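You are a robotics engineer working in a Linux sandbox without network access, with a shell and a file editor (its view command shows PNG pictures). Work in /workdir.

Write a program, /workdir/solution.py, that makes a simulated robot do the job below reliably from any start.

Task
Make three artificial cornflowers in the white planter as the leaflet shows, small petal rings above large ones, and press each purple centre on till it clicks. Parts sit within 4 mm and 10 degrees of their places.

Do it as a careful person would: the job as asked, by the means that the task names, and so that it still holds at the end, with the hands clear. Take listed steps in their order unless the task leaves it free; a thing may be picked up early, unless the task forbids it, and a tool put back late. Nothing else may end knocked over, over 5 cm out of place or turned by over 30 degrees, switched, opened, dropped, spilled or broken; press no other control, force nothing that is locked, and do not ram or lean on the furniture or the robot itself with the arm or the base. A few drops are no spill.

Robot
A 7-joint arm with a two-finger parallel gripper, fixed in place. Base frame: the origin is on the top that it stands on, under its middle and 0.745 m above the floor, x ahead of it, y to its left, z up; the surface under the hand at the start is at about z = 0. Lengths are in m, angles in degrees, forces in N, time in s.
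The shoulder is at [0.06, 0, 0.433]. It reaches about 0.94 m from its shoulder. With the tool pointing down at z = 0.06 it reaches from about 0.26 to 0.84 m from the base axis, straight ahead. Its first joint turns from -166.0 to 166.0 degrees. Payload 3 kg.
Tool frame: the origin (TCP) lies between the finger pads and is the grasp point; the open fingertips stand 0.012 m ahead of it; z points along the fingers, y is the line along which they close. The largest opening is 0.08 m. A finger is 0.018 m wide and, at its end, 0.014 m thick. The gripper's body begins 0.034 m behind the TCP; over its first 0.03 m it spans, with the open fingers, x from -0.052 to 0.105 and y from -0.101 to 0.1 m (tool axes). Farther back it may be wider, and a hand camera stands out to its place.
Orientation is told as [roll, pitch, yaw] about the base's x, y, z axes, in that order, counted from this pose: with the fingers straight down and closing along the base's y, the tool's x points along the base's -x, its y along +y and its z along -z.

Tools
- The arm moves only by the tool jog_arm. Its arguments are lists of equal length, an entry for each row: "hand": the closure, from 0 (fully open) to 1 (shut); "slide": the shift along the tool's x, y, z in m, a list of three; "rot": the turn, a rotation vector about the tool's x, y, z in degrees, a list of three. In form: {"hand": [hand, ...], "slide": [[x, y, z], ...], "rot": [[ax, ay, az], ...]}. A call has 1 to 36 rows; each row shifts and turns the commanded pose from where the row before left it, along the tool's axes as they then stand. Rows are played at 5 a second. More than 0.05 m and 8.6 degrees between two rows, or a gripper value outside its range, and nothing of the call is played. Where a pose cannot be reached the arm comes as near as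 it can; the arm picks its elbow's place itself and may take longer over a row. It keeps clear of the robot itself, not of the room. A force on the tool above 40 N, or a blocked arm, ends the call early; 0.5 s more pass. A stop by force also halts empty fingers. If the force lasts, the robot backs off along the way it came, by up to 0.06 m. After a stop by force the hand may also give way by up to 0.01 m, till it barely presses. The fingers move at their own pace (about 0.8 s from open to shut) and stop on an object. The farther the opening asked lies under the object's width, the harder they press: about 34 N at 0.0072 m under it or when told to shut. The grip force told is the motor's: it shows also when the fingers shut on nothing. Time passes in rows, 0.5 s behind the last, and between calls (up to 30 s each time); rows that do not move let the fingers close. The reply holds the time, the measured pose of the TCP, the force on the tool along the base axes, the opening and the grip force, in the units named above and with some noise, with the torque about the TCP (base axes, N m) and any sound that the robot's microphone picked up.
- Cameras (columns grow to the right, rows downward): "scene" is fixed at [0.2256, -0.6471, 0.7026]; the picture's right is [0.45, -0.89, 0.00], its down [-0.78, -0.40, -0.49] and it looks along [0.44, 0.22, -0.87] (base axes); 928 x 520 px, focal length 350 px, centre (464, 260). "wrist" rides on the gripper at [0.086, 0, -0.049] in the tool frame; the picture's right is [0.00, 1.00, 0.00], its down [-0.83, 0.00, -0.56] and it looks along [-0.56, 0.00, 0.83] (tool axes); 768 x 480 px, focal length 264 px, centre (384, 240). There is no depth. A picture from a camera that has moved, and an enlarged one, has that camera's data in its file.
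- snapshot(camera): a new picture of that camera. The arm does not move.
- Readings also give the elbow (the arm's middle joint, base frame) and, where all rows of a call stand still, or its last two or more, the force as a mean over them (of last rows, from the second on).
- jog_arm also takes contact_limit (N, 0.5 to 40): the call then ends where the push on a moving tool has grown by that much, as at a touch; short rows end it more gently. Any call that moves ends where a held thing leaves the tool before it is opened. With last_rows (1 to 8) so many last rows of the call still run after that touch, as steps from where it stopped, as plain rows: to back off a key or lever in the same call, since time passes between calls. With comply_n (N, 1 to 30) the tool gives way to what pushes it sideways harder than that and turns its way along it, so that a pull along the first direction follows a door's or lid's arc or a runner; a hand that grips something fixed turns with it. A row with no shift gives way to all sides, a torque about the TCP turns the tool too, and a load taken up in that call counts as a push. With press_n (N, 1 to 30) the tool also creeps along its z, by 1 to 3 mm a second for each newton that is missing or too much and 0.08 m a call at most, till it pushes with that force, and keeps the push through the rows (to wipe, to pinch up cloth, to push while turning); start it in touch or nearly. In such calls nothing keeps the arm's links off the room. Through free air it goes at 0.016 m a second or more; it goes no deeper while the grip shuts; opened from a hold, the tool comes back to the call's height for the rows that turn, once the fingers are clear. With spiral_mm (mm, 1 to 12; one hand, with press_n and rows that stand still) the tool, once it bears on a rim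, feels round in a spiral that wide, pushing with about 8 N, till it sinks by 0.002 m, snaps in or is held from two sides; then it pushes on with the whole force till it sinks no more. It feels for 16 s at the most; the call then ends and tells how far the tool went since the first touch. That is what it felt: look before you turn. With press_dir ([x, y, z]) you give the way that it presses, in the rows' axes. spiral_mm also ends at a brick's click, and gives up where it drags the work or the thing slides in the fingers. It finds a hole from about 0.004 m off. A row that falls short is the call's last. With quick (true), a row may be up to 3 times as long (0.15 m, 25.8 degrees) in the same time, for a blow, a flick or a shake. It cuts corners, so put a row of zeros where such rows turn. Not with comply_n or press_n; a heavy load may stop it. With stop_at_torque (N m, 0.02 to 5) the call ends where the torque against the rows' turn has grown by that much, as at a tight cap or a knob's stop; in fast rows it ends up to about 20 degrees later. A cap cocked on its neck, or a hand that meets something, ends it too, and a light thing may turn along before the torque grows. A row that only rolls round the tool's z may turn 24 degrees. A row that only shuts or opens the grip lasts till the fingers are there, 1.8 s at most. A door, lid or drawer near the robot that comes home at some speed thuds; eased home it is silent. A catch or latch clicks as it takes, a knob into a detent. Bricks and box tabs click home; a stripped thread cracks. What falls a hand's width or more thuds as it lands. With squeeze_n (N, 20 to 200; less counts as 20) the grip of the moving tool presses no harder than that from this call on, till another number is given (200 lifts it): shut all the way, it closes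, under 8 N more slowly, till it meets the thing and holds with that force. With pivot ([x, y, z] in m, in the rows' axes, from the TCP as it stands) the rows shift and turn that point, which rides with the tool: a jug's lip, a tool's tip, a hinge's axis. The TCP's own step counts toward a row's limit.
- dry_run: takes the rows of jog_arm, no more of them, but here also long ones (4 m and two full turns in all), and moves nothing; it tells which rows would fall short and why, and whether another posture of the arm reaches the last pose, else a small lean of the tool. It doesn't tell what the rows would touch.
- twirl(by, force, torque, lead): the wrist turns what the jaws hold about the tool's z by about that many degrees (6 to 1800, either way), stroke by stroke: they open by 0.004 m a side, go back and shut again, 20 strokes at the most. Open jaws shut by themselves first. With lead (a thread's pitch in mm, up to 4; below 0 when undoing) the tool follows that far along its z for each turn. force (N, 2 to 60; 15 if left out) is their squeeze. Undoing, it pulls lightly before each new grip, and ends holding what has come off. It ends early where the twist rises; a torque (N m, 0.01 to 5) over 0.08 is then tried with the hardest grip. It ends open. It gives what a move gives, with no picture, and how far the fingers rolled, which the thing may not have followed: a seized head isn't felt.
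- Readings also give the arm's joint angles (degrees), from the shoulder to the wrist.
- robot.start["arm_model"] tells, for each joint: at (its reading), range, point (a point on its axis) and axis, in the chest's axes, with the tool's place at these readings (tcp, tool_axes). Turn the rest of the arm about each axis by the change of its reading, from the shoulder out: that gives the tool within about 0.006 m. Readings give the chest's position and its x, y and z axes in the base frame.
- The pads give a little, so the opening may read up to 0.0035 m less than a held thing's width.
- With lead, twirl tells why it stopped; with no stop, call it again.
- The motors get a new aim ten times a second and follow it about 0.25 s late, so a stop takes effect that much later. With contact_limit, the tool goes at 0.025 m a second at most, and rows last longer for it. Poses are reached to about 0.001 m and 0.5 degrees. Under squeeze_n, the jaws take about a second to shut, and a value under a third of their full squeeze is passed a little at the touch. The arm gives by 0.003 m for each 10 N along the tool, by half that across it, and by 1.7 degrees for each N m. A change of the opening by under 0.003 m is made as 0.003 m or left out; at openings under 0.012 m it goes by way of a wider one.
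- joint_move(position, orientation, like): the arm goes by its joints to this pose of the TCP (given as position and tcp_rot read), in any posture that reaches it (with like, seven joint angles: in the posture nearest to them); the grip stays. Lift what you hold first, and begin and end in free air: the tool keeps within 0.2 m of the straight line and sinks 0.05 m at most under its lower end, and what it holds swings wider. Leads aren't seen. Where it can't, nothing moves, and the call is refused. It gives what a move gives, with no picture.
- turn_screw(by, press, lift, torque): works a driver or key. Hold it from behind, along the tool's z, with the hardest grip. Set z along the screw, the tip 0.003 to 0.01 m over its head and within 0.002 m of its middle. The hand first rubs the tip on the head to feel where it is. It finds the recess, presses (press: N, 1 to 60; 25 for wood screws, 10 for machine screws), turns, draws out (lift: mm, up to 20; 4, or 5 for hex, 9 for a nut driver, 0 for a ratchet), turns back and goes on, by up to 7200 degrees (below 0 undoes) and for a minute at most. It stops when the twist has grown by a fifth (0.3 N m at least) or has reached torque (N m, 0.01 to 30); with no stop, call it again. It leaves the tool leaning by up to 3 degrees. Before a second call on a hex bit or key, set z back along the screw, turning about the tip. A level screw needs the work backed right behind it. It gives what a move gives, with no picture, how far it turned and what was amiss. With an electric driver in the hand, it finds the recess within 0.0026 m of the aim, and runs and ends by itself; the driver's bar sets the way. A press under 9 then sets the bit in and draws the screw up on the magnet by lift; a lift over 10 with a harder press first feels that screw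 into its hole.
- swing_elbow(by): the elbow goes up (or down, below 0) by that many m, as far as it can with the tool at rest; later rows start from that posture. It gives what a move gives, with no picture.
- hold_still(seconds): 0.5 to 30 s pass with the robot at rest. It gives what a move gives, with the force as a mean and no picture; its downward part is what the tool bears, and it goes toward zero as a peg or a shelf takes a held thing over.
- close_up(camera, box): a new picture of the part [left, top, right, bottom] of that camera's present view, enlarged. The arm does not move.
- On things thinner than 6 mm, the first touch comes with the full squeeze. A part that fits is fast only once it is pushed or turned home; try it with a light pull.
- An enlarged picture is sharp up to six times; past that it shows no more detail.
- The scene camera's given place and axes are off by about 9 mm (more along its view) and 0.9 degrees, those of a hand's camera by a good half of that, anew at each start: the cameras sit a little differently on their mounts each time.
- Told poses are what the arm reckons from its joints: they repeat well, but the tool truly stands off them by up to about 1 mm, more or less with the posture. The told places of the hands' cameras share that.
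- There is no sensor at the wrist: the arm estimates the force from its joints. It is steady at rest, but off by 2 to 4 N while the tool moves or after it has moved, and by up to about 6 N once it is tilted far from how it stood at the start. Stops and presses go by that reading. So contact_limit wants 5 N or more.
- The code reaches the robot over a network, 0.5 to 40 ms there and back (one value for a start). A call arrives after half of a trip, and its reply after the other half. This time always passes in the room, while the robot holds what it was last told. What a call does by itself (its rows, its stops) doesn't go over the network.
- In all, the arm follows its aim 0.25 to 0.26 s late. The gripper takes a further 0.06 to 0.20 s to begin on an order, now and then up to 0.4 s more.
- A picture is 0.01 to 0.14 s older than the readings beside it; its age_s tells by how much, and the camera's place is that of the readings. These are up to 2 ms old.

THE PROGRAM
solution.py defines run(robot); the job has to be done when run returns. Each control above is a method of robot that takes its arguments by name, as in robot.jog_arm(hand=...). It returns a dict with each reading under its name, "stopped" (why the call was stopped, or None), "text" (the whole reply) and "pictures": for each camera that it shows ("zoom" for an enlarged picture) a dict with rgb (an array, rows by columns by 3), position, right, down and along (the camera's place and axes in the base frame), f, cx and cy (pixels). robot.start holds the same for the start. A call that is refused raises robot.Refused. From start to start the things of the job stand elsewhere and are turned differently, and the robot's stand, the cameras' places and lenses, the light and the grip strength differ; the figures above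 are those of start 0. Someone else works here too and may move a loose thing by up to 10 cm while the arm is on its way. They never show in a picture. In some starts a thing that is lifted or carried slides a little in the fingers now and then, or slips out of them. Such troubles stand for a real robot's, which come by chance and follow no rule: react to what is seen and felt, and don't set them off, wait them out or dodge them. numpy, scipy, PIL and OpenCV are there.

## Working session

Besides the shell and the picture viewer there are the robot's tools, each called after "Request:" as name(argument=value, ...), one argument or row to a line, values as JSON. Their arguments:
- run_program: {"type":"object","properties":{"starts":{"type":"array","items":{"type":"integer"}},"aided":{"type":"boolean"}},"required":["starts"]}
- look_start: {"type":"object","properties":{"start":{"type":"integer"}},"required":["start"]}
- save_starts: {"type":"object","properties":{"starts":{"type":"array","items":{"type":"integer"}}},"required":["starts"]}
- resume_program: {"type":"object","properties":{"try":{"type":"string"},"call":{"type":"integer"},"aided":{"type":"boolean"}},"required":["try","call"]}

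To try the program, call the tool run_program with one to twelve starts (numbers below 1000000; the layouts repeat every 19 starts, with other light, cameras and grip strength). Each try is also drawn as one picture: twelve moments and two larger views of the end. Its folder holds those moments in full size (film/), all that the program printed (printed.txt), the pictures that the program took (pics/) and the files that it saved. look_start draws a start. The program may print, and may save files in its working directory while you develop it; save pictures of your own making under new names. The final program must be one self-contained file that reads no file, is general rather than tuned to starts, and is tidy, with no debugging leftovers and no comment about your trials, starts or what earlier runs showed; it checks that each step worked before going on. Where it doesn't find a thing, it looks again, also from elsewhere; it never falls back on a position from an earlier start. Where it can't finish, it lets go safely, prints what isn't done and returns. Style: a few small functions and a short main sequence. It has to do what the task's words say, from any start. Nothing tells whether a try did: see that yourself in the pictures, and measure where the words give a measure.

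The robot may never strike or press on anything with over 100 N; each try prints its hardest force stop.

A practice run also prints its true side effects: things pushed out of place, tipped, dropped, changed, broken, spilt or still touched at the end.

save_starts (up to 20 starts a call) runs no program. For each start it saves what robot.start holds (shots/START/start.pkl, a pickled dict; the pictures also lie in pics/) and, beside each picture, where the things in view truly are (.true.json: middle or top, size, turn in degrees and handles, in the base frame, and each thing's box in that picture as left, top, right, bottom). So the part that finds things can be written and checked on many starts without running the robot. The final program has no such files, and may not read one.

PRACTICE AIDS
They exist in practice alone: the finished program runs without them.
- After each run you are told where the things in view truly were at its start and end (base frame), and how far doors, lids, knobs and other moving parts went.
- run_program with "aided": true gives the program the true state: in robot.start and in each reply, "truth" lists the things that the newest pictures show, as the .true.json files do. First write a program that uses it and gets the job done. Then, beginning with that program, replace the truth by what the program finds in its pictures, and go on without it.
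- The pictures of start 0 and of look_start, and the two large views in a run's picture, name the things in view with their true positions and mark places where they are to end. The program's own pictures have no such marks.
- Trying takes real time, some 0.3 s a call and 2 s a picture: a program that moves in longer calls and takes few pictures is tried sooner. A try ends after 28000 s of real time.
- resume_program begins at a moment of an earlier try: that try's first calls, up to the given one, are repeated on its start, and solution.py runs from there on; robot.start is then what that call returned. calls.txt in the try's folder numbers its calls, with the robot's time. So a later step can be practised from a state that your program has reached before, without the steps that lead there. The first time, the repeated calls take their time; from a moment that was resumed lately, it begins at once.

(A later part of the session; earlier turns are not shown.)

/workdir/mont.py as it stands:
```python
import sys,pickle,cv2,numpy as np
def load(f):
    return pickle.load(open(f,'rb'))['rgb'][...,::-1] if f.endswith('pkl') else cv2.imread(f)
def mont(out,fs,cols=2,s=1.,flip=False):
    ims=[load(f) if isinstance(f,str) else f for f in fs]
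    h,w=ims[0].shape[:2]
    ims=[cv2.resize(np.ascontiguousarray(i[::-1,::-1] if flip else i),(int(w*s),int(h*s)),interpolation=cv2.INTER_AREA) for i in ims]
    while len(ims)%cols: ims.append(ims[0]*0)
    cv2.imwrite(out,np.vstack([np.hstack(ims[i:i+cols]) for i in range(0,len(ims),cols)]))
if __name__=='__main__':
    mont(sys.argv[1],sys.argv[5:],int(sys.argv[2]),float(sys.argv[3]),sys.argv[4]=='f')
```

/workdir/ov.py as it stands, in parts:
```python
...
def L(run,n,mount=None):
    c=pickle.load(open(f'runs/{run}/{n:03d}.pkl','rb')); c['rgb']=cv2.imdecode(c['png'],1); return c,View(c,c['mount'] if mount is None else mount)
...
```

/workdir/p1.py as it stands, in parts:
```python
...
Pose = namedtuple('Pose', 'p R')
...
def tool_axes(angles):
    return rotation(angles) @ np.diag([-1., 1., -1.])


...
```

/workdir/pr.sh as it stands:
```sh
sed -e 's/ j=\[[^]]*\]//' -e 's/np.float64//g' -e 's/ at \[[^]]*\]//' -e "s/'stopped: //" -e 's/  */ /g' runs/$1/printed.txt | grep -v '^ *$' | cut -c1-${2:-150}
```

```bash
cd /workdir && cat p4.py dev.py dev2.py ov.py
```

```text
# ---------------------------------------------------------------- planning

class Bench:
    """What is known of the table: the sockets, each flower's parts so far, loose parts, and blobs not made out."""

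    def __init__(self):
        self.sockets, self.stacks, self.parts, self.blobs = None, ([], [], []), [], []

    def yaw(self):
        return heading(self.sockets[2] - self.sockets[0])

    def seat(self, k, place, shape):
        """Where the shape belongs as the part with that number in flower k."""
        stack, height = self.stacks[k], 0
        if place == 1:
            height = stack[0].seat * MM
        elif place > 1:
            height = height_of(stack[0]) - CUP_DEPTH + sum(s.seat for s in stack[2:place]) * MM
        return upright(self.sockets[k] + (height - SOCKET_DEPTH) * UP, self.yaw() + LEAF_TURNS[k] * (shape is LEAF))

    def flower(self, k):
        return [Part(shape, self.seat(k, place, shape)) for place, shape in enumerate(self.stacks[k])]

    def post(self, k):
        """What the next part of flower k goes on, as a shape with its origin at the top, where it should be."""
        parts = self.flower(k)
        if not parts:
            return Part(SOCKET, upright(self.sockets[k]))
        carrier, last = parts[0 if len(parts) < 3 else 2], parts[-1]
        top = upright(along(carrier.pose, height_of(carrier.shape)))
        if len(parts) < 3:
            return Part(STEM_TIP, top)
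        drop = (top.p[2] - last.pose.p[2]) / MM
        pieces = [(colour, [(z - drop, r) for z, r in profile]) for colour, profile in last.shape.pieces]
        if len(parts) > 3:
            hub, pin = last.shape.seat - drop, [(z - height_of(CUP) / MM, r) for z, r in CUP.pieces[0][1][-3:]]
            pieces[0] = ('green', [(hub - 4, 6.17), (hub, 6.17), (hub, pin[0][1])] + pin)
        return Part(Shape('pin', pieces), top)

    def obstacles(self, skip=None):
        """Points on everything but the loose part or the flower to skip."""
        parts = [p for p in self.parts if p is not skip] + [p for k in range(3) if k is not skip for p in self.flower(k)]
        rim = grid(np.arange(-.14, .141, .01), [-.04, .04], [.004]), grid([-.14, .14], np.arange(-.03, .031, .01), [.004])
        planter = self.sockets[1] + np.vstack(rim) @ rotation([0, 0, self.yaw()]).T
        return np.vstack([planter, FIXTURES] + [surface(*part) for part in parts])

    def level(self):
        """A height that clears all parts."""
        parts = self.parts + [part for k in range(3) for part in self.flower(k)]
        return max([.1] + [along(pose, height_of(shape))[2] for shape, pose in parts]) + .035


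# The room behind the work, where the leaflet leans, and the robot's own foot.
FIXTURES = np.vstack([grid(np.arange(.26, .77, .02), np.arange(0, .31, .02)) @ [[1, 0, 0], [0, .5, .866]] + [0, -.2, 0],
                      [(.11 * np.cos(t), .11 * np.sin(t), z) for t, z in grid(np.arange(0, 6.3, .2), np.arange(0, .4, .03))]])


def spun(pose, angle):
    return Pose(pose.p, pose.R @ rotation([0, 0, angle]))


def holding(shape, pitch, ahead):
    """The shape's pose in the tool frame when it is gripped with that pitch."""
    axes = tool_axes([0, pitch, 0])
    return inverse(Pose(shape.hold.height * MM * UP - ahead * axes[:, 2], axes))


def opening_for(shape):
    return (shape.hold.width + 18) * MM


def backed(tool, by):
    return shifted(tool, -by * tool.R[:, 2])


def best_spin(arm, shape, pose, held, obstacles, sweep):
    """(cost, pose spun about its axis) for which the hand has most room at the poses of its sweep and reaches them."""
    options, near = [(np.inf, None)], obstacles[np.linalg.norm(obstacles - pose.p, axis=1) < .33]
    for spin in range(0, 360, 180 if shape.blade else 15):
        tools = sweep(compose(spun(pose, spin), inverse(held)))
        room = min(clearance(tool, opening_for(shape), near) for tool in tools)
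        if room > .002 and lowest(tools[0], hand_boxes(opening_for(shape))) > .001:
            joints = [arm.joints_for(tool) for tool in tools[:2]]
            if all(q is not None for q in joints):
                strain = abs(joints[0][6] + 45) / 300 + abs(joints[0][4]) / 60 + max(55 - joints[0][3], 0) / 10
                options.append((max(.018 - room, 0) / .005 + strain, spun(pose, spin)))
    return min(options, key=lambda option: option[0])


def plan_mount(arm, bench, k, shape, held):
    seat = bench.seat(k, len(bench.stacks[k]), shape)
    last = Pose(bench.post(k).pose.p - shape.depth * MM * UP, seat.R)
    return best_spin(arm, shape, last, held, bench.obstacles(k), lambda tool: [tool, shifted(tool, .06 * UP)])


def plan_fetch(arm, bench, k, part):
    """The part's spun pose and its pose in the hand, chosen so that both taking and mounting it go well."""
    def sweep(tool):
        return [tool] + [shifted(backed(tool, HOVER), side * STEREO * tool.R[:, 1]) for side in (-1, 1)]
    shape, obstacles, best = part.shape, bench.obstacles(part), (np.inf, None, None)
    for lean in (0, 8, -8, 16, 24, 32, 40):
        if abs(lean) / 4 < best[0]:
            held = holding(shape, shape.hold.pitch + lean, shape.hold.ahead * MM)
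            cost, pose = best_spin(arm, shape, part.pose, held, obstacles, sweep)
            if cost + abs(lean) / 4 < best[0]:
                cost += abs(lean) / 4 + plan_mount(arm, bench, k, shape, held)[0]
                best = min(best, (cost, pose, held), key=lambda option: option[0])
    if best[1] is None:
        raise Trouble(f'there is no room to take the {shape.name}')
    return best[1:]


# ---------------------------------------------------------------- the job

class Lost(Exception):
    pass


def approach(arm, goal):
    if not arm.creep(goal, .02, 10):
        raise Trouble('the hand met something on its way')


def fetch(arm, bench, k, shape):
    """Takes a part of that shape from where it stands."""
    parts = [part for part in bench.parts if part.shape is shape]
    if not parts:
        raise Lost(f'no {shape.name} is to be seen')
    part = min(parts, key=lambda p: np.linalg.norm(p.pose.p - SHOULDER))
    guess, held = plan_fetch(arm, bench, k, part)
    hover = backed(compose(guess, inverse(held)), HOVER)
    arm.grip(opening_for(shape))
    arm.travel(hover, bench.level())
    approach(arm, hover)
    found = arm.measure(shape, guess, [10, 10, 2], turn_reach(shape))
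    if found.score < .4:
        raise Trouble(f'the {shape.name} is not where it was')
    tool = compose(found.pose, inverse(held))
    approach(arm, backed(tool, .045))
    arm.settle(backed(tool, .045))
    if not arm.creep(tool):
        raise Trouble(f'the fingers met something at the {shape.name}')
    arm.settle(tool)
    arm.grip(0)
    if abs(arm.reading['width'] - shape.hold.width * MM) > .0045:
        raise Trouble(f'the {shape.name} is not gripped well')
    bench.parts = [p for p in bench.parts if p is not part]
    arm.part, arm.held = shape, Pose(compose(inverse(arm.pose), found.pose).p * [1, 0, 1], held.R)
    if not arm.creep(shifted(arm.pose, .03 * found.pose.R[:, 2]), .004, 10):
        raise Trouble(f'the {shape.name} does not come off')


def check_hold(arm):
    """Measures where the part sits in the fingers now, for it may have slid."""
    arm.wait()
    guess, wide = compose(arm.pose, arm.held), arm.part.hold.width > 20
    view = arm.look(surface(arm.part, guess), .018)
    found = fit(arm.part, guess, [view], [4, 2, 9] if wide else [1.4, 1, 21], [2, 8 if wide else 4, .5])
    if found.score > .3:
        arm.held = compose(inverse(arm.pose), found.pose)


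def facing(tool, point):
    """The tool's pose shifted on the level till the camera sees the point well, clear of the fingers."""
    eye = tool.p + tool.R @ CAMERA
    x, _, z = tool.R.T @ (point - eye)
    angle = np.clip(np.arctan2(-x, z), np.radians(4), np.radians(40))
    ray = tool.R @ [-np.sin(angle), 0, np.cos(angle)]
    return shifted(tool, point - eye - ray * (point[2] - eye[2]) / ray[2])


def mount(arm, bench, k, nudge):
    """Threads the held part onto its post, or into its socket, stands the flower straight, and lets go."""
    shape, post, last = arm.part, bench.post(k), plan_mount(arm, bench, k, arm.part, arm.held)[1]
    if last is None:
        raise Trouble(f'there is no room to mount the {shape.name}')

    def tool_at(foot):
        return compose(Pose(foot, last.R), inverse(arm.held))
    arm.travel(facing(arm.above(tool_at(post.pose.p + .035 * UP), bench.level()), post.pose.p), bench.level())
    check_hold(arm)
    found = arm.measure(*post, [12, 12, 3], [.1] * 3 if post.shape is SOCKET else [3, 3, .5])
    if found.score < .4 or np.linalg.norm(found.pose.p - post.pose.p) > .011:
        raise Trouble('the flower is not where it was')
    tip = found.pose.p + nudge * last.R[:, 0]
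    arm.go(shifted(tool_at(tip), max(arm.pose.p[2] - tool_at(tip).p[2], 0) * UP), .02)
    approach(arm, tool_at(tip + .012 * UP))
    check_hold(arm)
    arm.creep(tool_at(tip + .003 * UP))
    arm.settle(tool_at(tip + .003 * UP), arm.held.p)
    free = arm.creep(tool_at(tip - shape.depth * MM * UP), .0015, 6)
    check_hold(arm)
    foot = compose(arm.pose, arm.held).p
    if tip[2] - foot[2] < .55 * shape.depth * MM or free and post.shape is SOCKET and tip[2] - foot[2] > .036:
        raise Trouble(f'the {shape.name} did not go on')
    if post.shape is not SOCKET:
        arm.creep(shifted(arm.pose, (post.pose.p - foot) * [1, 1, 0] + .0003 * UP), .0015)
    arm.part = None
    arm.grip(opening_for(shape) - .006)
    arm.wait()


def seated(arm, bench, k, shape):
    """Looks from above whether the shape sits on flower k as its next part; gives its pose or None."""
    seat = bench.seat(k, len(bench.stacks[k]), shape)
    if not bench.stacks[k]:
        shape, seat = STEM_TIP, upright(along(seat, height_of(shape)))
    level = max(bench.level(), seat.p[2] + height_of(shape) + .03)
    axes = arm.pose.R if np.linalg.norm(arm.pose.p[:2] - seat.p[:2]) < .03 else tool_axes([0, 0, bench.yaw() + 90])
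    arm.travel(facing(arm.above(Pose(seat.p, axes), level), seat.p), level)
    found = arm.measure(shape, seat, [9, 9, 6], [4, 4, 20 if shape.blade else .5])
    if found.score > .35 and abs(found.pose.p[2] - seat.p[2]) < .0035:
        return found.pose


def press(arm, bench, k, centre):
    """Presses the centre with the shut fingertips, harder each time, till it clicks."""
    top = along(centre, height_of(CENTRE))
    held = Pose(np.array([0, 0, .012]), tool_axes([0, 0, 0]))
    pose = best_spin(arm, CENTRE, upright(top), held, bench.obstacles(k), lambda tool: [tool, shifted(tool, .04 * UP)])[1]
    tool = compose(pose, inverse(held))
    arm.grip(0)
    arm.travel(tool, max(bench.level(), top[2] + .03))
    approach(arm, shifted(tool, .005 * UP))
    arm.clicked = False
    for limit in (10, 15, 20, 26, 32):
        arm.settle(shifted(tool, .002 * UP))
        arm.creep(shifted(tool, -.014 * UP), .001, limit)
        arm.go(shifted(arm.pose, (tool.p[2] + .002 - arm.pose.p[2]) * UP), .002)
        if arm.clicked:
            return
    raise Trouble('the centre does not click')


def add_part(arm, bench, k, shape):
    """One step of the leaflet, begun anew after a fresh look at the table whenever something goes wrong."""
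    for attempt, nudge in enumerate((0, 0, .002, -.002)):
        try:
            pose = seated(arm, bench, k, shape) if attempt and not arm.part else None
            if pose is None:
                if not arm.part:
                    fetch(arm, bench, k, shape)
                mount(arm, bench, k, nudge)
                pose = seated(arm, bench, k, shape)
            if pose is None:
                raise Trouble(f'the {shape.name} is not in its place')
            if shape is CENTRE:
                press(arm, bench, k, pose)
            bench.stacks[k].append(shape)
            return
        except Trouble as trouble:
            print(f'Again: {trouble}.')
            if not arm.part:
                arm.grip(max(opening_for(shape), arm.reading['width']))
            arm.creep(shifted(arm.pose, .05 * UP), .005, 12)
            (locate_planter if arm.part else survey)(arm, bench)
    raise Trouble(f'the {shape.name} could not be put on')


def run(robot):
    arm, bench = Arm(robot), Bench()
    try:
        survey(arm, bench)
        for k, shape in STEPS:
            add_part(arm, bench, k, shape)
    except (Trouble, Lost) as trouble:
        print(f'Not finished: {trouble}.')
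    arm.travel(STATIONS[0], SURVEY_LEVEL)


import pickle as _pk
_n = [0]; _tag = ['']; _truth = [None]
def _brief(r):
    extra = [l for l in r['text'].split('\n') if l.split(':')[0] not in ('time_s', 'position', 'tcp_rot', 'force', 'torque', 'width', 'grip_force', 'joint angles', 'elbow', 'chest position', 'chest axes', "joints allow a turn about the tool's z of", 'mean force', 'stops so far')]
    return f"t={r['time_s']} p={r['position']} r={r['tcp_rot']} j={[round(x) for x in r['joint angles']]} w={r['width']} {[e.replace('the force on the tool changed by as much as was asked', 'F').split('; the comm')[0][:130] for e in extra] or ''}"
_note = Arm.note
def _note2(s, r):
    b = _brief(r)
    if b[-1] == ']': print('   !', b)
    return _note(s, r)
Arm.note = _note2
class _Robot:
    def __init__(s, r): s._r = r
    def __getattr__(s, k):
        f = getattr(s._r, k)
        if k not in ('close_up', 'snapshot'): return f
        def g(**kw):
            r = f(**kw); _truth[0] = r.get('truth'); return r
        return g
_init = Arm.__init__
def _init2(s, robot): _init(s, _Robot(robot)); _arm[0] = s
_arm = [None]; Arm.__init__ = _init2
_vinit = View.__init__
def _vinit2(s, c, mount):
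    _vinit(s, c, mount); _n[0] += 1; s.n = _n[0]; a = _arm[0]
    d = {k: x for k, x in c.items() if k != 'rgb'}
    _pk.dump(d | dict(png=cv2.imencode('.png', c['rgb'])[1], mount=mount, p=a.pose.p, e=a.reading['tcp_rot'], w=a.reading['width'], t=a.reading['time_s'], truth=_truth[0]), open(f'{s.n:03d}.pkl', 'wb'))
View.__init__ = _vinit2
_fit = fit
def fit(shape, guess, views, reach, turn):
    f = _fit(shape, guess, views, reach, turn)
    _pk.dump(dict(shape=tuple(shape._replace(hold=shape.hold and tuple(shape.hold))), guess=tuple(guess), n=[v.n for v in views], reach=reach, turn=turn, pose=tuple(f.pose), score=f.score), open('fits.pk', 'ab'))
    if shape is not SOCKET or len(views) > 1:
        print(f"  fit {shape.name} {[v.n for v in views]} at {f.pose.p.round(4)} d={(guess.R.T @ (f.pose.p - guess.p) * 1000).round(1)} tilt={tilt(f.pose.R):.1f} s={f.score:.2f} c={f.colour:.2f}")
    return f
import time as _time
def _wrap(name, after=None):
    f = globals()[name]
    def g(*a):
        t = _time.process_time()
        if name == 'add_part': print(f"== {a[2]} {a[3].name} t={_arm[0].reading['time_s']}")
        r = f(*a)
        if after: after(r, a, _time.process_time() - t)
        return r
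    globals()[name] = g
_wrap('add_part')
_wrap('survey', lambda r, a, t: print(f'  survey {t:.0f}s', [(p.shape.name, p.pose.p.round(3).tolist()) for p in a[1].parts], [(b.colour, len(b.points), np.median(b.points, 0).round(3).tolist()) for b in a[1].blobs]))
_wrap('locate_planter', lambda r, a, t: print('  planter', a[1].sockets.round(4).tolist(), a[0].mount.round(4)))
_wrap('fetch', lambda r, a, t: print(f'  got {t:.0f}s', _brief(a[0].reading)))
_wrap('mount', lambda r, a, t: print(f'  put {t:.0f}s', _brief(a[0].reading)))
_run = run
def run(robot):
    try: _run(robot)
    finally:
        _arm[0].zoom([150, 40, 618, 332]); print(' ' * 1500)
from sol import *
import glob,pickle
from mont import mont
def L(run,n,mount=None):
    c=pickle.load(open(f'runs/{run}/{n:03d}.pkl','rb')); c['rgb']=cv2.imdecode(c['png'],1); return c,View(c,c['mount'] if mount is None else mount)
def fits(run):
    out=[]
    with open(f'runs/{run}/fits.pk','rb') as f:
        while True:
            try: d=pickle.load(f)
            except EOFError: return out
            d['shape']=Shape(*d['shape']); d['guess']=Pose(*d['guess']); d['pose']=Pose(*d['pose']); out.append(d)
def draw(v,shape,pose,size=380,gam=.6,k=.58):
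    O=list(outline(shape,pose,v.eye)); U=v.pixels(np.vstack([o[1] for o in O])); m=(U.max(0)+U.min(0))/2; h=(U.max(0)-U.min(0)).max()*k; s=size/2/h
    im=cv2.warpAffine(v.rgb,np.array([[-s,0,size/2+s*m[0]],[0,-s,size/2+s*m[1]]]),(size,size),flags=cv2.INTER_CUBIC)
    im=(255*np.clip(im/255,0,1)**gam).astype('u1')[...,::-1].copy()
    for col,P,N,outer in O:
        for u,o in zip(v.pixels(P),outer): cv2.circle(im,tuple(int(x*16) for x in size/2-s*(u-m)),14,(0,0,255) if o else (255,255,0),-1,cv2.LINE_AA,4)
    return im
if __name__=='__main__':
    import sys
    run=sys.argv[1]; ims=[]; F=fits(run)
    for n in map(int,sys.argv[2:]):
        for d in F:
            if n in d['n']:
                im=draw(L(run,n)[1],d['shape'],d['pose'],320,k=.7); cv2.putText(im,f"{n} {d['score']:.2f}",(3,15),0,.5,(255,255,255)); ims.append(im)
    mont('v/a.png',ims,min(4,len(ims)))
```

```bash
cd /workdir && bash pr.sh 015_start26 170 | sed -n 1,400p | grep -n '' | sed -n '1,135p' | cut -c1-190
```

```text
1: planter [[0.3406, -0.3234, 0.0538], [0.4329, -0.3251, 0.0541], [0.5252, -0.3268, 0.0542]] [ 0.0009 -0.0011 0.0006 -0.0035 -0.0028 -0.0008]
2: survey 26s [('large yellow ring', [0.656, -0.251, 0.008]), ('large blue ring', [0.767, -0.252, 0.008]), ('leaf pair', [0.095, -0.29, 0.007]), ('leaf pair', [0.152, -0.34
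3:== 1 long stem t=64.0
4: fit long stem [27, 28] d=[ 0.3 -0.6 -0. ] tilt=2.6 s=0.64 c=0.71
5: got 1s t=110.3 p=[0.2199, -0.2223, 0.1752] r=[-3.3, -35.0, 125.1] w=0.0055 
6: fit long stem [29] d=[-0.7 -0. 0.5] tilt=0.5 s=0.69 c=0.59
7: fit socket [30, 31] d=[ 0.7 -0.2 0.8] tilt=0.0 s=0.98 c=1.00
8: fit long stem [32] d=[-0. 0.4 0.1] tilt=0.1 s=0.73 c=0.56
9: ! t=136.7 p=[0.4342, -0.3253, 0.1574] r=[0.2, -35.1, 133.8] w=0.0055 ['stopped in row 27: F']
10: fit long stem [33] d=[-0.2 0. 0.2] tilt=0.2 s=0.58 c=0.46
11: put 1s t=139.9 p=[0.4342, -0.3253, 0.1574] r=[0.2, -35.1, 133.8] w=0.0174 
12: fit stem tip [34, 35] d=[-1. 0.2 0. ] tilt=0.5 s=0.93 c=1.00
13:== 2 short stem t=145.0
14: fit short stem [36, 37] d=[0.9 0.1 0.2] tilt=0.2 s=0.64 c=0.65
15: got 1s t=172.1 p=[0.0749, -0.22, 0.1401] r=[-0.3, -34.9, 77.5] w=0.0053 
16: fit short stem [38] d=[-0.9 0.2 0.1] tilt=0.4 s=0.71 c=0.63
17: fit socket [39, 40] d=[ 0.2 0.2 -0.2] tilt=0.0 s=0.95 c=1.00
18: fit short stem [41] d=[-0.1 0. 0.3] tilt=0.2 s=0.71 c=0.67
19: ! t=199.9 p=[0.5253, -0.3266, 0.1228] r=[-0.1, -35.9, 149.1] w=0.0053 ['stopped in row 27: F']
20: fit short stem [42] d=[-0.2 -0.2 -0.4] tilt=0.6 s=0.49 c=0.41
21: put 1s t=203.1 p=[0.5253, -0.3266, 0.1228] r=[-0.1, -35.9, 149.1] w=0.0172 
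22: fit stem tip [43, 44] d=[-0.4 0.4 -0.1] tilt=0.4 s=0.84 c=0.71
23:== 0 short stem t=208.3
24: fit short stem [45, 46] d=[ 0.2 -0.4 0.4] tilt=0.1 s=0.65 c=0.70
25: got 1s t=233.0 p=[0.1507, -0.2188, 0.1407] r=[0.3, -35.2, 115.9] w=0.0053 
26: fit short stem [47] d=[-0.7 -0.5 0.5] tilt=0.8 s=0.69 c=0.56
27: fit socket [48, 49] d=[ 0.1 -0.9 1.1] tilt=0.0 s=0.96 c=1.00
28: fit short stem [50] d=[ 0.3 -0.2 -1. ] tilt=0.4 s=0.66 c=0.58
29: ! t=260.6 p=[0.3403, -0.325, 0.1225] r=[0.0, -35.2, 74.1] w=0.0053 ['stopped in row 27: F']
30: fit short stem [51] d=[-0.4 0.3 1. ] tilt=0.6 s=0.47 c=0.25
31: put 1s t=263.8 p=[0.3405, -0.3251, 0.1225] r=[-0.3, -35.2, 74.3] w=0.0172 
32: fit stem tip [52, 53] d=[-0.2 -0.4 1. ] tilt=0.2 s=0.94 c=1.00
33:== 0 leaf pair t=269.1
34: fit leaf pair [54, 55] d=[-0.4 -0.2 0.8] tilt=0.3 s=0.79 c=0.64
35: got 0s t=295.7 p=[0.0948, -0.2902, 0.0564] r=[0.3, -0.3, 8.6] w=0.012 
36: fit leaf pair [56] d=[ 0.2 -0.7 0.1] tilt=1.4 s=0.52 c=0.28
37: fit stem tip [57, 58] d=[-0.2 0. 0.3] tilt=0.2 s=0.75 c=0.47
38: fit leaf pair [59] d=[-0.1 -0.4 -0.1] tilt=0.3 s=0.51 c=0.28
39: fit leaf pair [60] d=[-0. -0.2 0.1] tilt=0.3 s=0.44 c=0.25
40: put 1s t=322.6 p=[0.3402, -0.3222, 0.1314] r=[0.3, 1.5, 23.8] w=0.0239 
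41: fit leaf pair [61, 62] d=[-0. -0.5 0.3] tilt=0.5 s=0.59 c=0.31
42:== 1 leaf pair t=327.7
43: fit leaf pair [63, 64] d=[ 0.1 -0.5 0.5] tilt=0.5 s=0.78 c=0.62
44: got 0s t=354.5 p=[0.2069, -0.289, 0.0568] r=[0.3, -0.6, -5.1] w=0.012 
45: fit leaf pair [65] d=[ 0.2 -0.8 0.1] tilt=1.3 s=0.49 c=0.28
46: fit stem tip [66, 67] d=[ 0.1 -0.2 -0.2] tilt=0.0 s=0.83 c=0.70
47: fit leaf pair [68] d=[-0.1 0.2 -0.3] tilt=0.1 s=0.49 c=0.30
48: fit leaf pair [69] d=[-0.1 -0.3 0.8] tilt=0.2 s=0.40 c=0.23
49: put 1s t=379.8 p=[0.433, -0.3242, 0.1665] r=[0.2, 1.5, -16.0] w=0.0239 
50: fit leaf pair [70, 71] d=[-0.1 -0.3 -0.7] tilt=0.5 s=0.52 c=0.23
51:== 2 leaf pair t=384.6
52: fit leaf pair [72, 73] d=[ 0.1 -0.4 0.3] tilt=0.3 s=0.79 c=0.63
53: got 0s t=411.1 p=[0.152, -0.3442, 0.0564] r=[0.1, -0.2, 3.7] w=0.012 
54: fit leaf pair [74] d=[ 0.2 -1. 0.1] tilt=1.2 s=0.51 c=0.30
55: fit stem tip [75, 76] d=[ 0. 0. -0.2] tilt=0.2 s=0.86 c=0.77
56: fit leaf pair [77] d=[-0.1 -0.1 0.2] tilt=0.3 s=0.54 c=0.31
57: fit leaf pair [78] d=[-0.1 0. -0.1] tilt=0.2 s=0.48 c=0.30
58: put 1s t=436.5 p=[0.5252, -0.3259, 0.1337] r=[0.6, 1.5, 33.8] w=0.0239 
59: fit leaf pair [79, 80] d=[ 0. 0.2 -1.1] tilt=0.4 s=0.61 c=0.39
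60:== 0 cup t=441.5
61: fit cup [81, 82] d=[ 0.2 -0.2 0.4] tilt=0.1 s=0.80 c=0.64
62: got 1s t=469.4 p=[0.0771, -0.4111, 0.0749] r=[0.3, 0.2, -37.8] w=0.0048 
63: fit cup [83] d=[-0. -0.8 0.1] tilt=0.3 s=0.59 c=0.33
64: fit stem tip [84, 85] d=[-0.1 -0.4 1.2] tilt=0.3 s=0.62 c=0.08
65: fit cup [86] d=[ 0. -0.3 0.2] tilt=0.3 s=0.58 c=0.36
66: fit cup [87] d=[-0.1 0.2 0. ] tilt=0.5 s=0.56 c=0.24
67: put 1s t=494.5 p=[0.3409, -0.3222, 0.1766] r=[-0.2, 0.0, -1.4] w=0.0168 
68: fit cup [88, 89] d=[ 0.4 -0.2 0.8] tilt=0.1 s=0.79 c=0.58
69:== 1 cup t=499.4
70: fit cup [90, 91] d=[ 0.2 -0.2 0.5] tilt=0.1 s=0.81 c=0.65
71: got 1s t=527.5 p=[0.1532, -0.4102, 0.0752] r=[-0.1, 0.3, -33.6] w=0.005 
72: fit cup [92] d=[-0.1 -1. -0.1] tilt=0.2 s=0.62 c=0.35
73: fit stem tip [93, 94] d=[-0.1 -0.1 0.2] tilt=0.0 s=0.73 c=0.37
74: fit cup [95] d=[-0.1 0. -0.2] tilt=0.3 s=0.61 c=0.39
75: fit cup [96] d=[0.1 0.2 0.1] tilt=0.2 s=0.58 c=0.34
76: put 1s t=550.9 p=[0.4331, -0.324, 0.2102] r=[0.2, 0.0, -0.7] w=0.017 
77: fit cup [97, 98] d=[-0.3 0.1 0.1] tilt=0.2 s=0.83 c=0.68
78:== 2 cup t=555.7
79: fit cup [99, 100] d=[ 0. -0.4 0. ] tilt=0.1 s=0.83 c=0.66
80: got 1s t=585.4 p=[0.2273, -0.4098, 0.0753] r=[0.2, 0.3, -11.2] w=0.0048 
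81: fit cup [101] d=[-0.2 -1. -0.1] tilt=0.3 s=0.65 c=0.49
82: fit stem tip [102, 103] d=[-0.2 0.2 0.2] tilt=0.1 s=0.66 c=0.26
83: fit cup [104] d=[ 0.2 -0.3 -0.2] tilt=0.4 s=0.63 c=0.46
84: fit cup [105] d=[-0.2 0.1 0.2] tilt=0.5 s=0.61 c=0.38
85: put 1s t=611.4 p=[0.5243, -0.3258, 0.1763] r=[-0.1, 0.3, 29.0] w=0.0168 
86: fit cup [106, 107] d=[-0.8 -0.2 1.2] tilt=0.1 s=0.82 c=0.61
87:== 0 large blue ring t=616.4
88: fit large blue ring [108, 109] d=[-1.2 0.7 0.3] tilt=0.2 s=0.68 c=0.42
89: got 1s t=647.0 p=[0.7658, -0.2532, 0.0548] r=[0.0, 0.0, 67.4] w=0.055 
90: fit large blue ring [110] d=[ 0.1 -0.8 0.4] tilt=0.1 s=0.56 c=0.31
91: fit pin [111, 112] d=[ 1. -0.2 -0.2] tilt=0.3 s=0.73 c=0.43
92: fit large blue ring [113] d=[ 0.2 -0.4 -0.1] tilt=0.5 s=0.58 c=0.32
93: fit large blue ring [114] d=[ 0.4 0.2 -0.1] tilt=0.3 s=0.52 c=0.28
94: put 1s t=673.3 p=[0.3395, -0.3225, 0.1812] r=[0.3, 0.6, -1.1] w=0.0661 
95: fit large blue ring [115, 116] d=[ 0.4 -0. 0.4] tilt=0.6 s=0.61 c=0.37
96:== 1 large yellow ring t=678.3
97: fit large yellow ring [117, 118] d=[-1.5 -0.4 0.3] tilt=0.3 s=0.67 c=0.36
98: got 1s t=705.6 p=[0.6559, -0.2531, 0.0542] r=[0.0, -0.2, 72.9] w=0.0546 
99: fit large yellow ring [119] d=[ 0.3 -0.8 0.1] tilt=0.3 s=0.54 c=0.29
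100: fit pin [120, 121] d=[-0.6 0.2 0.8] tilt=0.1 s=0.81 c=0.62
101: fit large yellow ring [122] d=[ 0.1 -0. 0. ] tilt=0.2 s=0.54 c=0.31
102: fit large yellow ring [123] d=[ 0.3 0.2 -0.2] tilt=0.3 s=0.43 c=0.17
103: put 1s t=726.7 p=[0.4314, -0.324, 0.2175] r=[-0.4, -0.1, -1.1] w=0.0657 
104: fit large yellow ring [124, 125] d=[-0.4 0.2 0.3] tilt=0.5 s=0.57 c=0.34
105:== 2 pink bud ring t=731.5
106: fit pink bud ring [126, 127] d=[-0.9 -0.4 0.4] tilt=0.5 s=0.67 c=0.32
107: got 1s t=760.7 p=[0.706, -0.3609, 0.0631] r=[-0.2, -0.7, 19.6] w=0.0397 
108: fit pink bud ring [128] d=[ 0. 0.1 -0.7] tilt=0.6 s=0.57 c=0.32
109: fit pin [129, 130] d=[-0.4 -0.1 0.4] tilt=0.1 s=0.80 c=0.56
110: fit pink bud ring [131] d=[ 0.5 0.2 -0.5] tilt=0.2 s=0.56 c=0.33
111: fit pink bud ring [132] d=[-0.3 -0.1 -0.5] tilt=1.7 s=0.48 c=0.26
112: put 1s t=783.2 p=[0.525, -0.3263, 0.192] r=[-0.3, -0.4, 28.8] w=0.0521 
113: fit pink bud ring [133, 134] d=[-8.9 -5. -1.9] tilt=1.7 s=0.34 c=0.20
114:Again: the pink bud ring is not in its place.
115: planter [[0.3411, -0.3239, 0.0538], [0.4331, -0.3256, 0.0541], [0.5254, -0.3274, 0.0542]] [ 0.0009 -0.0011 0.0006 -0.0035 -0.0028 -0.0008]
116: survey 10s [('small yellow ring', [0.783, -0.341, 0.008]), ('small blue ring', [0.631, -0.341, 0.008]), ('centre', [0.782, -0.436, 0.008]), ('centre', [0.707, -0.436, 0.
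117: fit pink bud ring [155, 156] d=[-1.5 -8.1 -1.7] tilt=0.3 s=0.29 c=0.12
118:Not finished: no pink bud ring is to be seen.
```

```bash
cd /workdir && ls runs/015_start26 | grep -v pkl; ls runs/015_start26/film | head -20; ls runs/ | grep 015; du -sh runs; df -h . | tail -1; ls runs/015_start23; tail -5 runs/015_start23/calls.txt
```

```text
calls.txt
film
film.png
fits.pk
pics
printed.txt
solution.py
00_0s.png
01_25s.png
02_61s.png
03_110s.png
04_161s.png
05_201s.png
06_279s.png
07_348s.png
08_480s.png
09_600s.png
10_783s.png
11_843s.png
015_start23
015_start25
015_start26
015_start27
015_start30
015_start31
015_start32
015_start33
015_start34
015_start35
4.0G	runs
/dev/vda        252G  5.5G   76G   7% /
001.pkl
002.pkl
003.pkl
004.pkl
005.pkl
006.pkl
007.pkl
008.pkl
009.pkl
010.pkl
011.pkl
012.pkl
013.pkl
014.pkl
015.pkl
016.pkl
017.pkl
018.pkl
019.pkl
020.pkl
021.pkl
022.pkl
023.pkl
024.pkl
025.pkl
026.pkl
calls.txt
film
film.png
fits.pk
pics
printed.txt
solution.py
57 62.5 s close_up
58 63.9 s joint_move
59 64.9 s hold_still
60 65.0 s close_up
61 65.0 s close_up
```

```bash
cd /workdir && python3 ov.py 015_start26 128 129 130 131 132 133 134 155 && python3 - <<'E'
from ov import *
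import pprint
for n in (126,128,129,131,132,133,134,140,155):
    c,v=L('015_start26',n)
    T=c['truth']
    if n==126: print(T[0] if isinstance(T,list) else T.keys())
    if isinstance(T,dict): T=T.get('things',T)
    for t in T:
        if 'pink' in t['name'] or 'bud' in t['name'] or 'leaf' in t['name']: print(n,{k:t[k] for k in t if k not in('box','size')})
E
```

```text
{'name': 'flower planter', 'centre': [0.432, -0.325, 0.029], 'size': [0.28, 0.08, 0.057], 'yaw': -1.0, 'tilt': 0, 'foot_top_z': [0.0, 0.057]}
126 {'name': 'leaf pair', 'centre': [0.34, -0.323, 0.096], 'yaw': 23.0, 'tilt': 0, 'foot_top_z': [0.08, 0.112]}
126 {'name': 'leaf pair', 'centre': [0.432, -0.325, 0.118], 'yaw': -17.0, 'tilt': 0, 'foot_top_z': [0.102, 0.134]}
126 {'name': 'leaf pair', 'centre': [0.524, -0.326, 0.096], 'yaw': 34.0, 'tilt': 0, 'foot_top_z': [0.08, 0.112]}
126 {'name': 'pink bud ring', 'centre': [0.706, -0.361, 0.02], 'yaw': 0.0, 'tilt': 0, 'foot_top_z': [0.008, 0.033]}
128 {'name': 'leaf pair', 'centre': [0.34, -0.323, 0.096], 'yaw': 23.0, 'tilt': 0, 'foot_top_z': [0.08, 0.112]}
128 {'name': 'leaf pair', 'centre': [0.432, -0.325, 0.118], 'yaw': -17.0, 'tilt': 0, 'foot_top_z': [0.102, 0.134]}
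128 {'name': 'leaf pair', 'centre': [0.524, -0.326, 0.096], 'yaw': 34.0, 'tilt': 0, 'foot_top_z': [0.08, 0.112]}
128 {'name': 'pink bud ring', 'centre': [0.525, -0.326, 0.269], 'yaw': 10.0, 'tilt': 5, 'foot_top_z': [0.254, 0.284]}
129 {'name': 'leaf pair', 'centre': [0.34, -0.323, 0.096], 'yaw': 23.0, 'tilt': 0, 'foot_top_z': [0.08, 0.112]}
129 {'name': 'leaf pair', 'centre': [0.432, -0.325, 0.118], 'yaw': -17.0, 'tilt': 0, 'foot_top_z': [0.102, 0.134]}
129 {'name': 'leaf pair', 'centre': [0.524, -0.326, 0.096], 'yaw': 34.0, 'tilt': 0, 'foot_top_z': [0.08, 0.112]}
129 {'name': 'pink bud ring', 'centre': [0.541, -0.354, 0.268], 'yaw': 10.0, 'tilt': 5, 'foot_top_z': [0.254, 0.283]}
131 {'name': 'leaf pair', 'centre': [0.34, -0.323, 0.096], 'yaw': 23.0, 'tilt': 0, 'foot_top_z': [0.08, 0.112]}
131 {'name': 'leaf pair', 'centre': [0.432, -0.325, 0.118], 'yaw': -17.0, 'tilt': 0, 'foot_top_z': [0.102, 0.134]}
131 {'name': 'leaf pair', 'centre': [0.524, -0.326, 0.096], 'yaw': 34.0, 'tilt': 0, 'foot_top_z': [0.08, 0.112]}
131 {'name': 'pink bud ring', 'centre': [0.525, -0.326, 0.212], 'yaw': 10.0, 'tilt': 5, 'foot_top_z': [0.198, 0.227]}
132 {'name': 'leaf pair', 'centre': [0.34, -0.323, 0.096], 'yaw': 23.0, 'tilt': 0, 'foot_top_z': [0.08, 0.112]}
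132 {'name': 'leaf pair', 'centre': [0.432, -0.325, 0.118], 'yaw': -17.0, 'tilt': 0, 'foot_top_z': [0.102, 0.134]}
132 {'name': 'leaf pair', 'centre': [0.523, -0.325, 0.096], 'yaw': 37.0, 'tilt': 1, 'foot_top_z': [0.08, 0.112]}
132 {'name': 'pink bud ring', 'centre': [0.522, -0.327, 0.178], 'yaw': 10.0, 'tilt': 7, 'foot_top_z': [0.162, 0.193]}
133 {'name': 'leaf pair', 'centre': [0.34, -0.323, 0.096], 'yaw': 23.0, 'tilt': 0, 'foot_top_z': [0.08, 0.112]}
133 {'name': 'leaf pair', 'centre': [0.432, -0.325, 0.118], 'yaw': -17.0, 'tilt': 0, 'foot_top_z': [0.102, 0.134]}
133 {'name': 'leaf pair', 'centre': [0.524, -0.326, 0.096], 'yaw': 40.0, 'tilt': 0, 'foot_top_z': [0.08, 0.112]}
133 {'name': 'pink bud ring', 'centre': [0.541, -0.358, 0.261], 'yaw': 9.0, 'tilt': 20, 'foot_top_z': [0.241, 0.28]}
134 {'name': 'leaf pair', 'centre': [0.34, -0.323, 0.096], 'yaw': 23.0, 'tilt': 0, 'foot_top_z': [0.08, 0.112]}
134 {'name': 'leaf pair', 'centre': [0.432, -0.325, 0.118], 'yaw': -17.0, 'tilt': 0, 'foot_top_z': [0.102, 0.134]}
134 {'name': 'leaf pair', 'centre': [0.524, -0.326, 0.096], 'yaw': 40.0, 'tilt': 0, 'foot_top_z': [0.08, 0.112]}
134 {'name': 'pink bud ring', 'centre': [0.51, -0.302, 0.26], 'yaw': 9.0, 'tilt': 20, 'foot_top_z': [0.241, 0.28]}
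140 {'name': 'leaf pair', 'centre': [0.34, -0.323, 0.096], 'yaw': 23.0, 'tilt': 0, 'foot_top_z': [0.08, 0.112]}
140 {'name': 'leaf pair', 'centre': [0.432, -0.325, 0.118], 'yaw': -17.0, 'tilt': 0, 'foot_top_z': [0.102, 0.134]}
140 {'name': 'leaf pair', 'centre': [0.524, -0.326, 0.096], 'yaw': 40.0, 'tilt': 0, 'foot_top_z': [0.08, 0.112]}
140 {'name': 'pink bud ring', 'centre': [0.647, -0.373, 0.35], 'yaw': 68.0, 'tilt': 18, 'foot_top_z': [0.329, 0.37]}
155 {'name': 'leaf pair', 'centre': [0.34, -0.323, 0.096], 'yaw': 23.0, 'tilt': 0, 'foot_top_z': [0.08, 0.112]}
155 {'name': 'leaf pair', 'centre': [0.432, -0.325, 0.118], 'yaw': -17.0, 'tilt': 0, 'foot_top_z': [0.102, 0.134]}
155 {'name': 'leaf pair', 'centre': [0.524, -0.326, 0.096], 'yaw': 40.0, 'tilt': 0, 'foot_top_z': [0.08, 0.112]}
155 {'name': 'pink bud ring', 'centre': [0.566, -0.329, 0.25], 'yaw': 68.0, 'tilt': 7, 'foot_top_z': [0.235, 0.266]}
```

View /workdir/v/a.png

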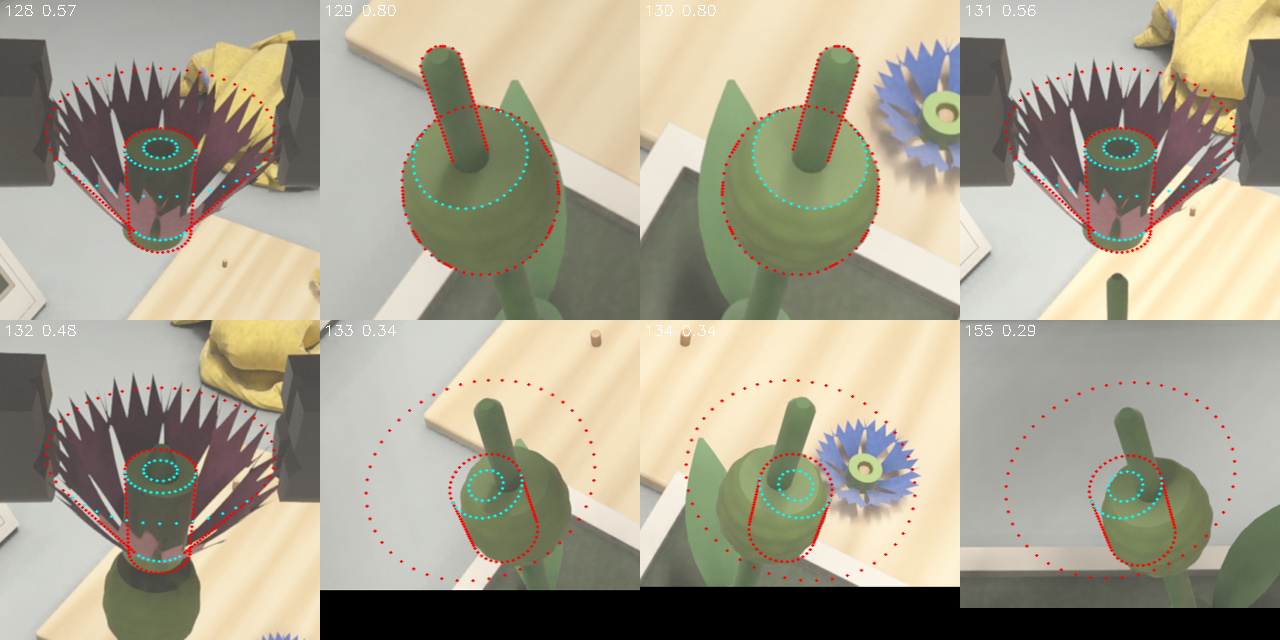

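```bash
cd /workdir && python3 - <<'E'
from ov import *
ims=[cv2.resize(L('015_start26',n)[0]['rgb'],(640,400))[...,::-1] for n in (131,132,133,134,135,155)]
mont('v/b.png',[i.copy() for i in ims],2)
E
```

```text
(no output)
```

View /workdir/v/b.png

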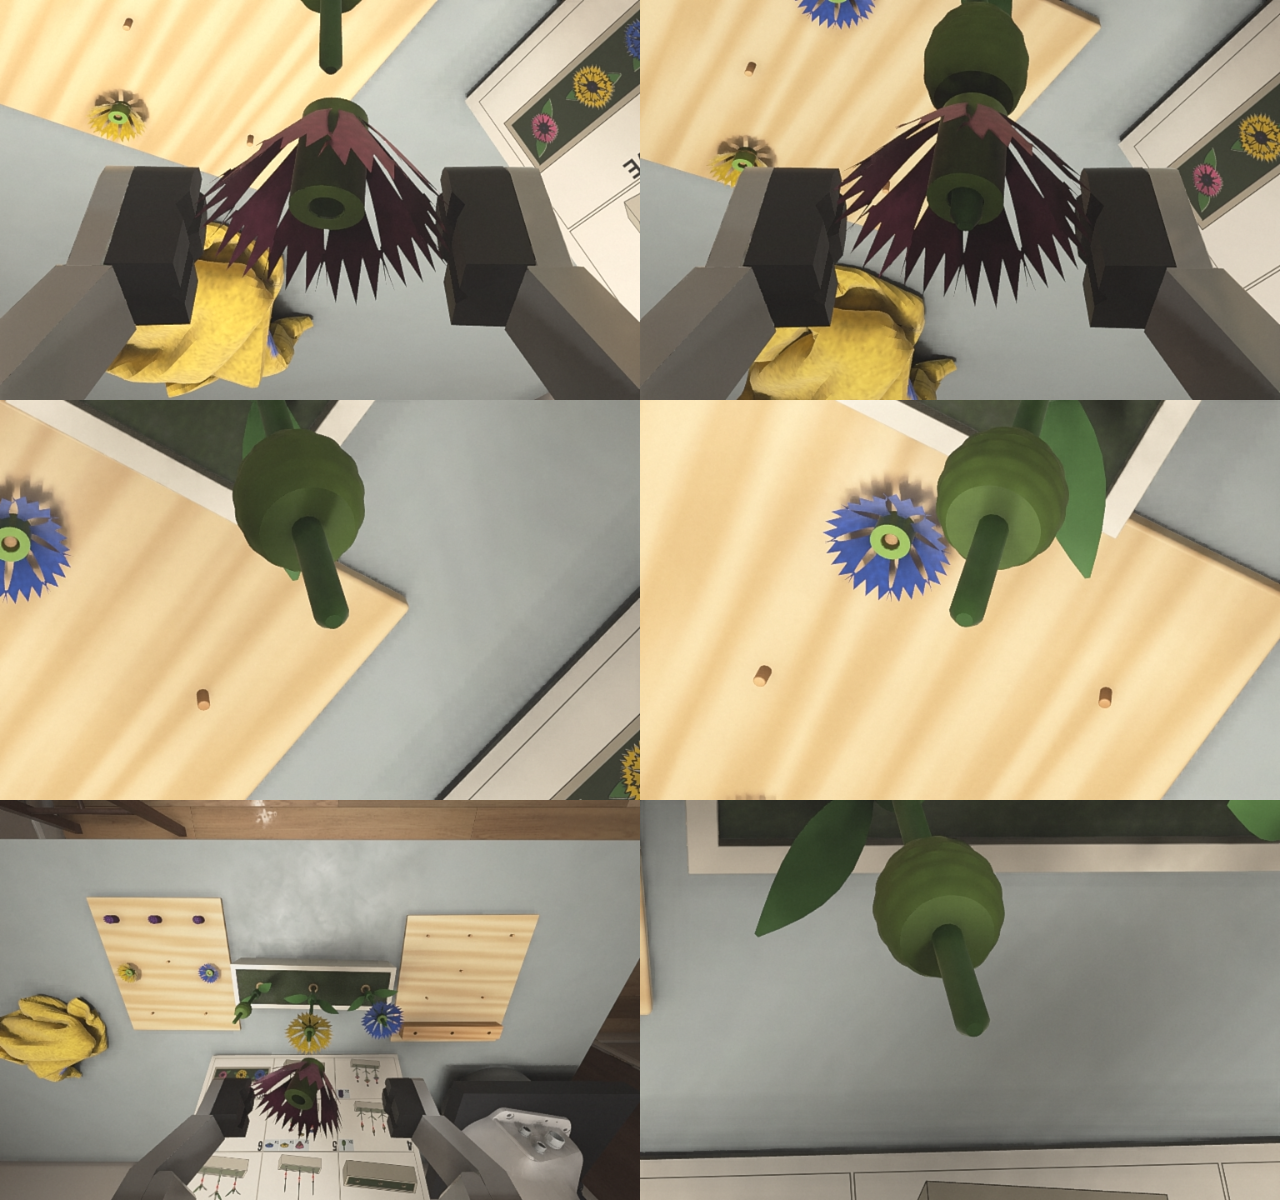

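```bash
cd /workdir && grep -n '' runs/015_start26/calls.txt | awk '$2>775 && $2<800' ; python3 - <<'E'
from ov import *
for n in range(131,160):
    try: c,v=L('015_start26',n)
    except: break
    for t in c['truth']:
        if 'pink' in t['name']:
            tool=Pose(np.array(c['p']),tool_axes(c['e']))
            print(n,c['t'],c['w'],c['p'],c['e'],t['centre'],t['tilt'],(tool.R.T@(np.array(t['centre'])-tool.p)*1000).round(1))
E
```

```text
564:564 775.2 s jog_arm
565:565 779.1 s jog_arm
566:566 780.1 s hold_still
567:567 780.1 s close_up
568:568 780.9 s jog_arm
569:569 782.2 s jog_arm
570:570 783.2 s hold_still
571:571 784.1 s jog_arm
572:572 785.0 s jog_arm
573:573 786.3 s jog_arm
574:574 786.3 s close_up
575:575 788.1 s jog_arm
576:576 788.1 s close_up
577:577 789.4 s jog_arm
578:578 791.9 s jog_arm
579:579 794.0 s joint_move
580:580 795.0 s hold_still
581:581 795.0 s close_up
582:582 795.6 s close_up
583:583 796.7 s jog_arm
584:584 797.7 s hold_still
585:585 797.7 s close_up
586:586 797.7 s close_up
587:587 799.7 s joint_move
131 774.0 0.0395 [ 0.525  -0.3274  0.2265] [-0.3, -0.4, 29.3] [0.525, -0.326, 0.212] 5 [-0.6  1.3 14.5]
132 780.1 0.0391 [ 0.5243 -0.3274  0.1922] [-0.3, -0.4, 28.8] [0.522, -0.327, 0.178] 7 [ 1.9  1.5 14.2]
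133 786.3 0.0521 [ 0.5405 -0.3544  0.2699] [-0.3, -0.4, 28.8] [0.541, -0.358, 0.261] 20 [ 1.4 -3.3  8.9]
134 788.1 0.0521 [ 0.5093 -0.2986  0.2696] [-0.3, -0.4, 28.8] [0.51, -0.302, 0.26] 20 [ 1.1 -3.3  9.6]
135 795.0 0.058 [ 0.4202 -0.3801  0.3599] [0.0, 12.0, 90.1] [0.427, -0.383, 0.35] 19 [ 0.8 -6.8 10.3]
136 795.0 0.058 [ 0.4202 -0.3801  0.3599] [0.0, 12.0, 90.1] [0.427, -0.383, 0.35] 19 [ 0.8 -6.8 10.3]
137 797.7 0.058 [ 0.4202 -0.3801  0.3599] [0.0, 12.0, 90.1] [0.427, -0.383, 0.35] 18 [ 0.8 -6.8 10.3]
138 797.7 0.058 [ 0.4202 -0.3801  0.3599] [0.0, 12.0, 90.1] [0.427, -0.383, 0.35] 18 [ 0.8 -6.8 10.3]
139 800.7 0.058 [ 0.6403 -0.3699  0.3601] [0.0, 11.9, 90.1] [0.647, -0.373, 0.35] 18 [ 1.  -6.7 10.5]
140 800.7 0.058 [ 0.6403 -0.3699  0.3601] [0.0, 11.9, 90.1] [0.647, -0.373, 0.35] 18 [ 1.  -6.7 10.5]
141 806.2 0.058 [ 0.6597 -0.3201  0.3605] [0.1, 9.9, -80.0] [0.652, -0.319, 0.348] 12 [ 0.2 -7.4 12.7]
142 806.2 0.058 [ 0.6597 -0.3201  0.3605] [0.1, 9.9, -80.0] [0.652, -0.319, 0.348] 12 [ 0.2 -7.4 12.7]
143 809.1 0.058 [ 0.4601 -0.33    0.3601] [0.0, 9.8, -89.7] [0.452, -0.328, 0.347] 11 [-0.2 -8.1 13.3]
144 809.1 0.058 [ 0.4601 -0.33    0.3601] [0.0, 9.8, -89.7] [0.452, -0.328, 0.347] 11 [-0.2 -8.1 13.3]
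145 812.3 0.058 [ 0.2508 -0.3598  0.3601] [0.0, 9.8, -80.1] [0.243, -0.358, 0.347] 10 [ 0.8 -7.4 13.4]
146 812.3 0.058 [ 0.2508 -0.3598  0.3601] [0.0, 9.8, -80.1] [0.243, -0.358, 0.347] 10 [ 0.8 -7.4 13.4]
147 818.6 0.058 [ 0.2806 -0.3801  0.36  ] [0.1, 7.9, 89.9] [0.288, -0.383, 0.346] 8 [ 0.9 -7.4 14.3]
148 818.6 0.058 [ 0.2806 -0.3801  0.36  ] [0.1, 7.9, 89.9] [0.288, -0.383, 0.346] 8 [ 0.9 -7.4 14.3]
149 821.1 0.058 [ 0.2194 -0.44    0.3598] [0.0, -12.0, 100.0] [0.227, -0.436, 0.345] 17 [ 0.5 -8.2 15. ]
150 821.1 0.058 [ 0.2194 -0.44    0.3598] [0.0, -12.0, 100.0] [0.227, -0.436, 0.345] 17 [ 0.5 -8.2 15. ]
151 823.8 0.058 [ 0.0998 -0.3801  0.3598] [-0.1, 7.8, 90.1] [0.108, -0.382, 0.345] 5 [-0.1 -8.2 14.9]
152 823.8 0.058 [ 0.0998 -0.3801  0.3598] [-0.1, 7.8, 90.1] [0.108, -0.382, 0.345] 5 [-0.1 -8.2 14.9]
153 826.2 0.058 [ 0.04   -0.44    0.3603] [-0.1, -12.1, 80.1] [0.049, -0.439, 0.345] 17 [ 0.7 -8.7 15.5]
154 826.2 0.058 [ 0.04   -0.44    0.3603] [-0.1, -12.1, 80.1] [0.049, -0.439, 0.345] 17 [ 0.7 -8.7 15.5]
155 838.2 0.058 [ 0.557  -0.3286  0.2691] [0.2, 0.1, 88.7] [0.566, -0.329, 0.25] 7 [ 0.2 -9.1 19.1]
156 840.7 0.058 [ 0.4937 -0.3265  0.2684] [0.2, 0.1, 88.7] [0.504, -0.416, 0.012] 57 [ 88.8 -13.2 256.5]
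157 843.5 0.058 [ 0.42   -0.3796  0.3602] [0.0, 11.9, 90.1] [0.493, -0.423, 0.012] 57 [-29.2 -72.9 349.7]
```

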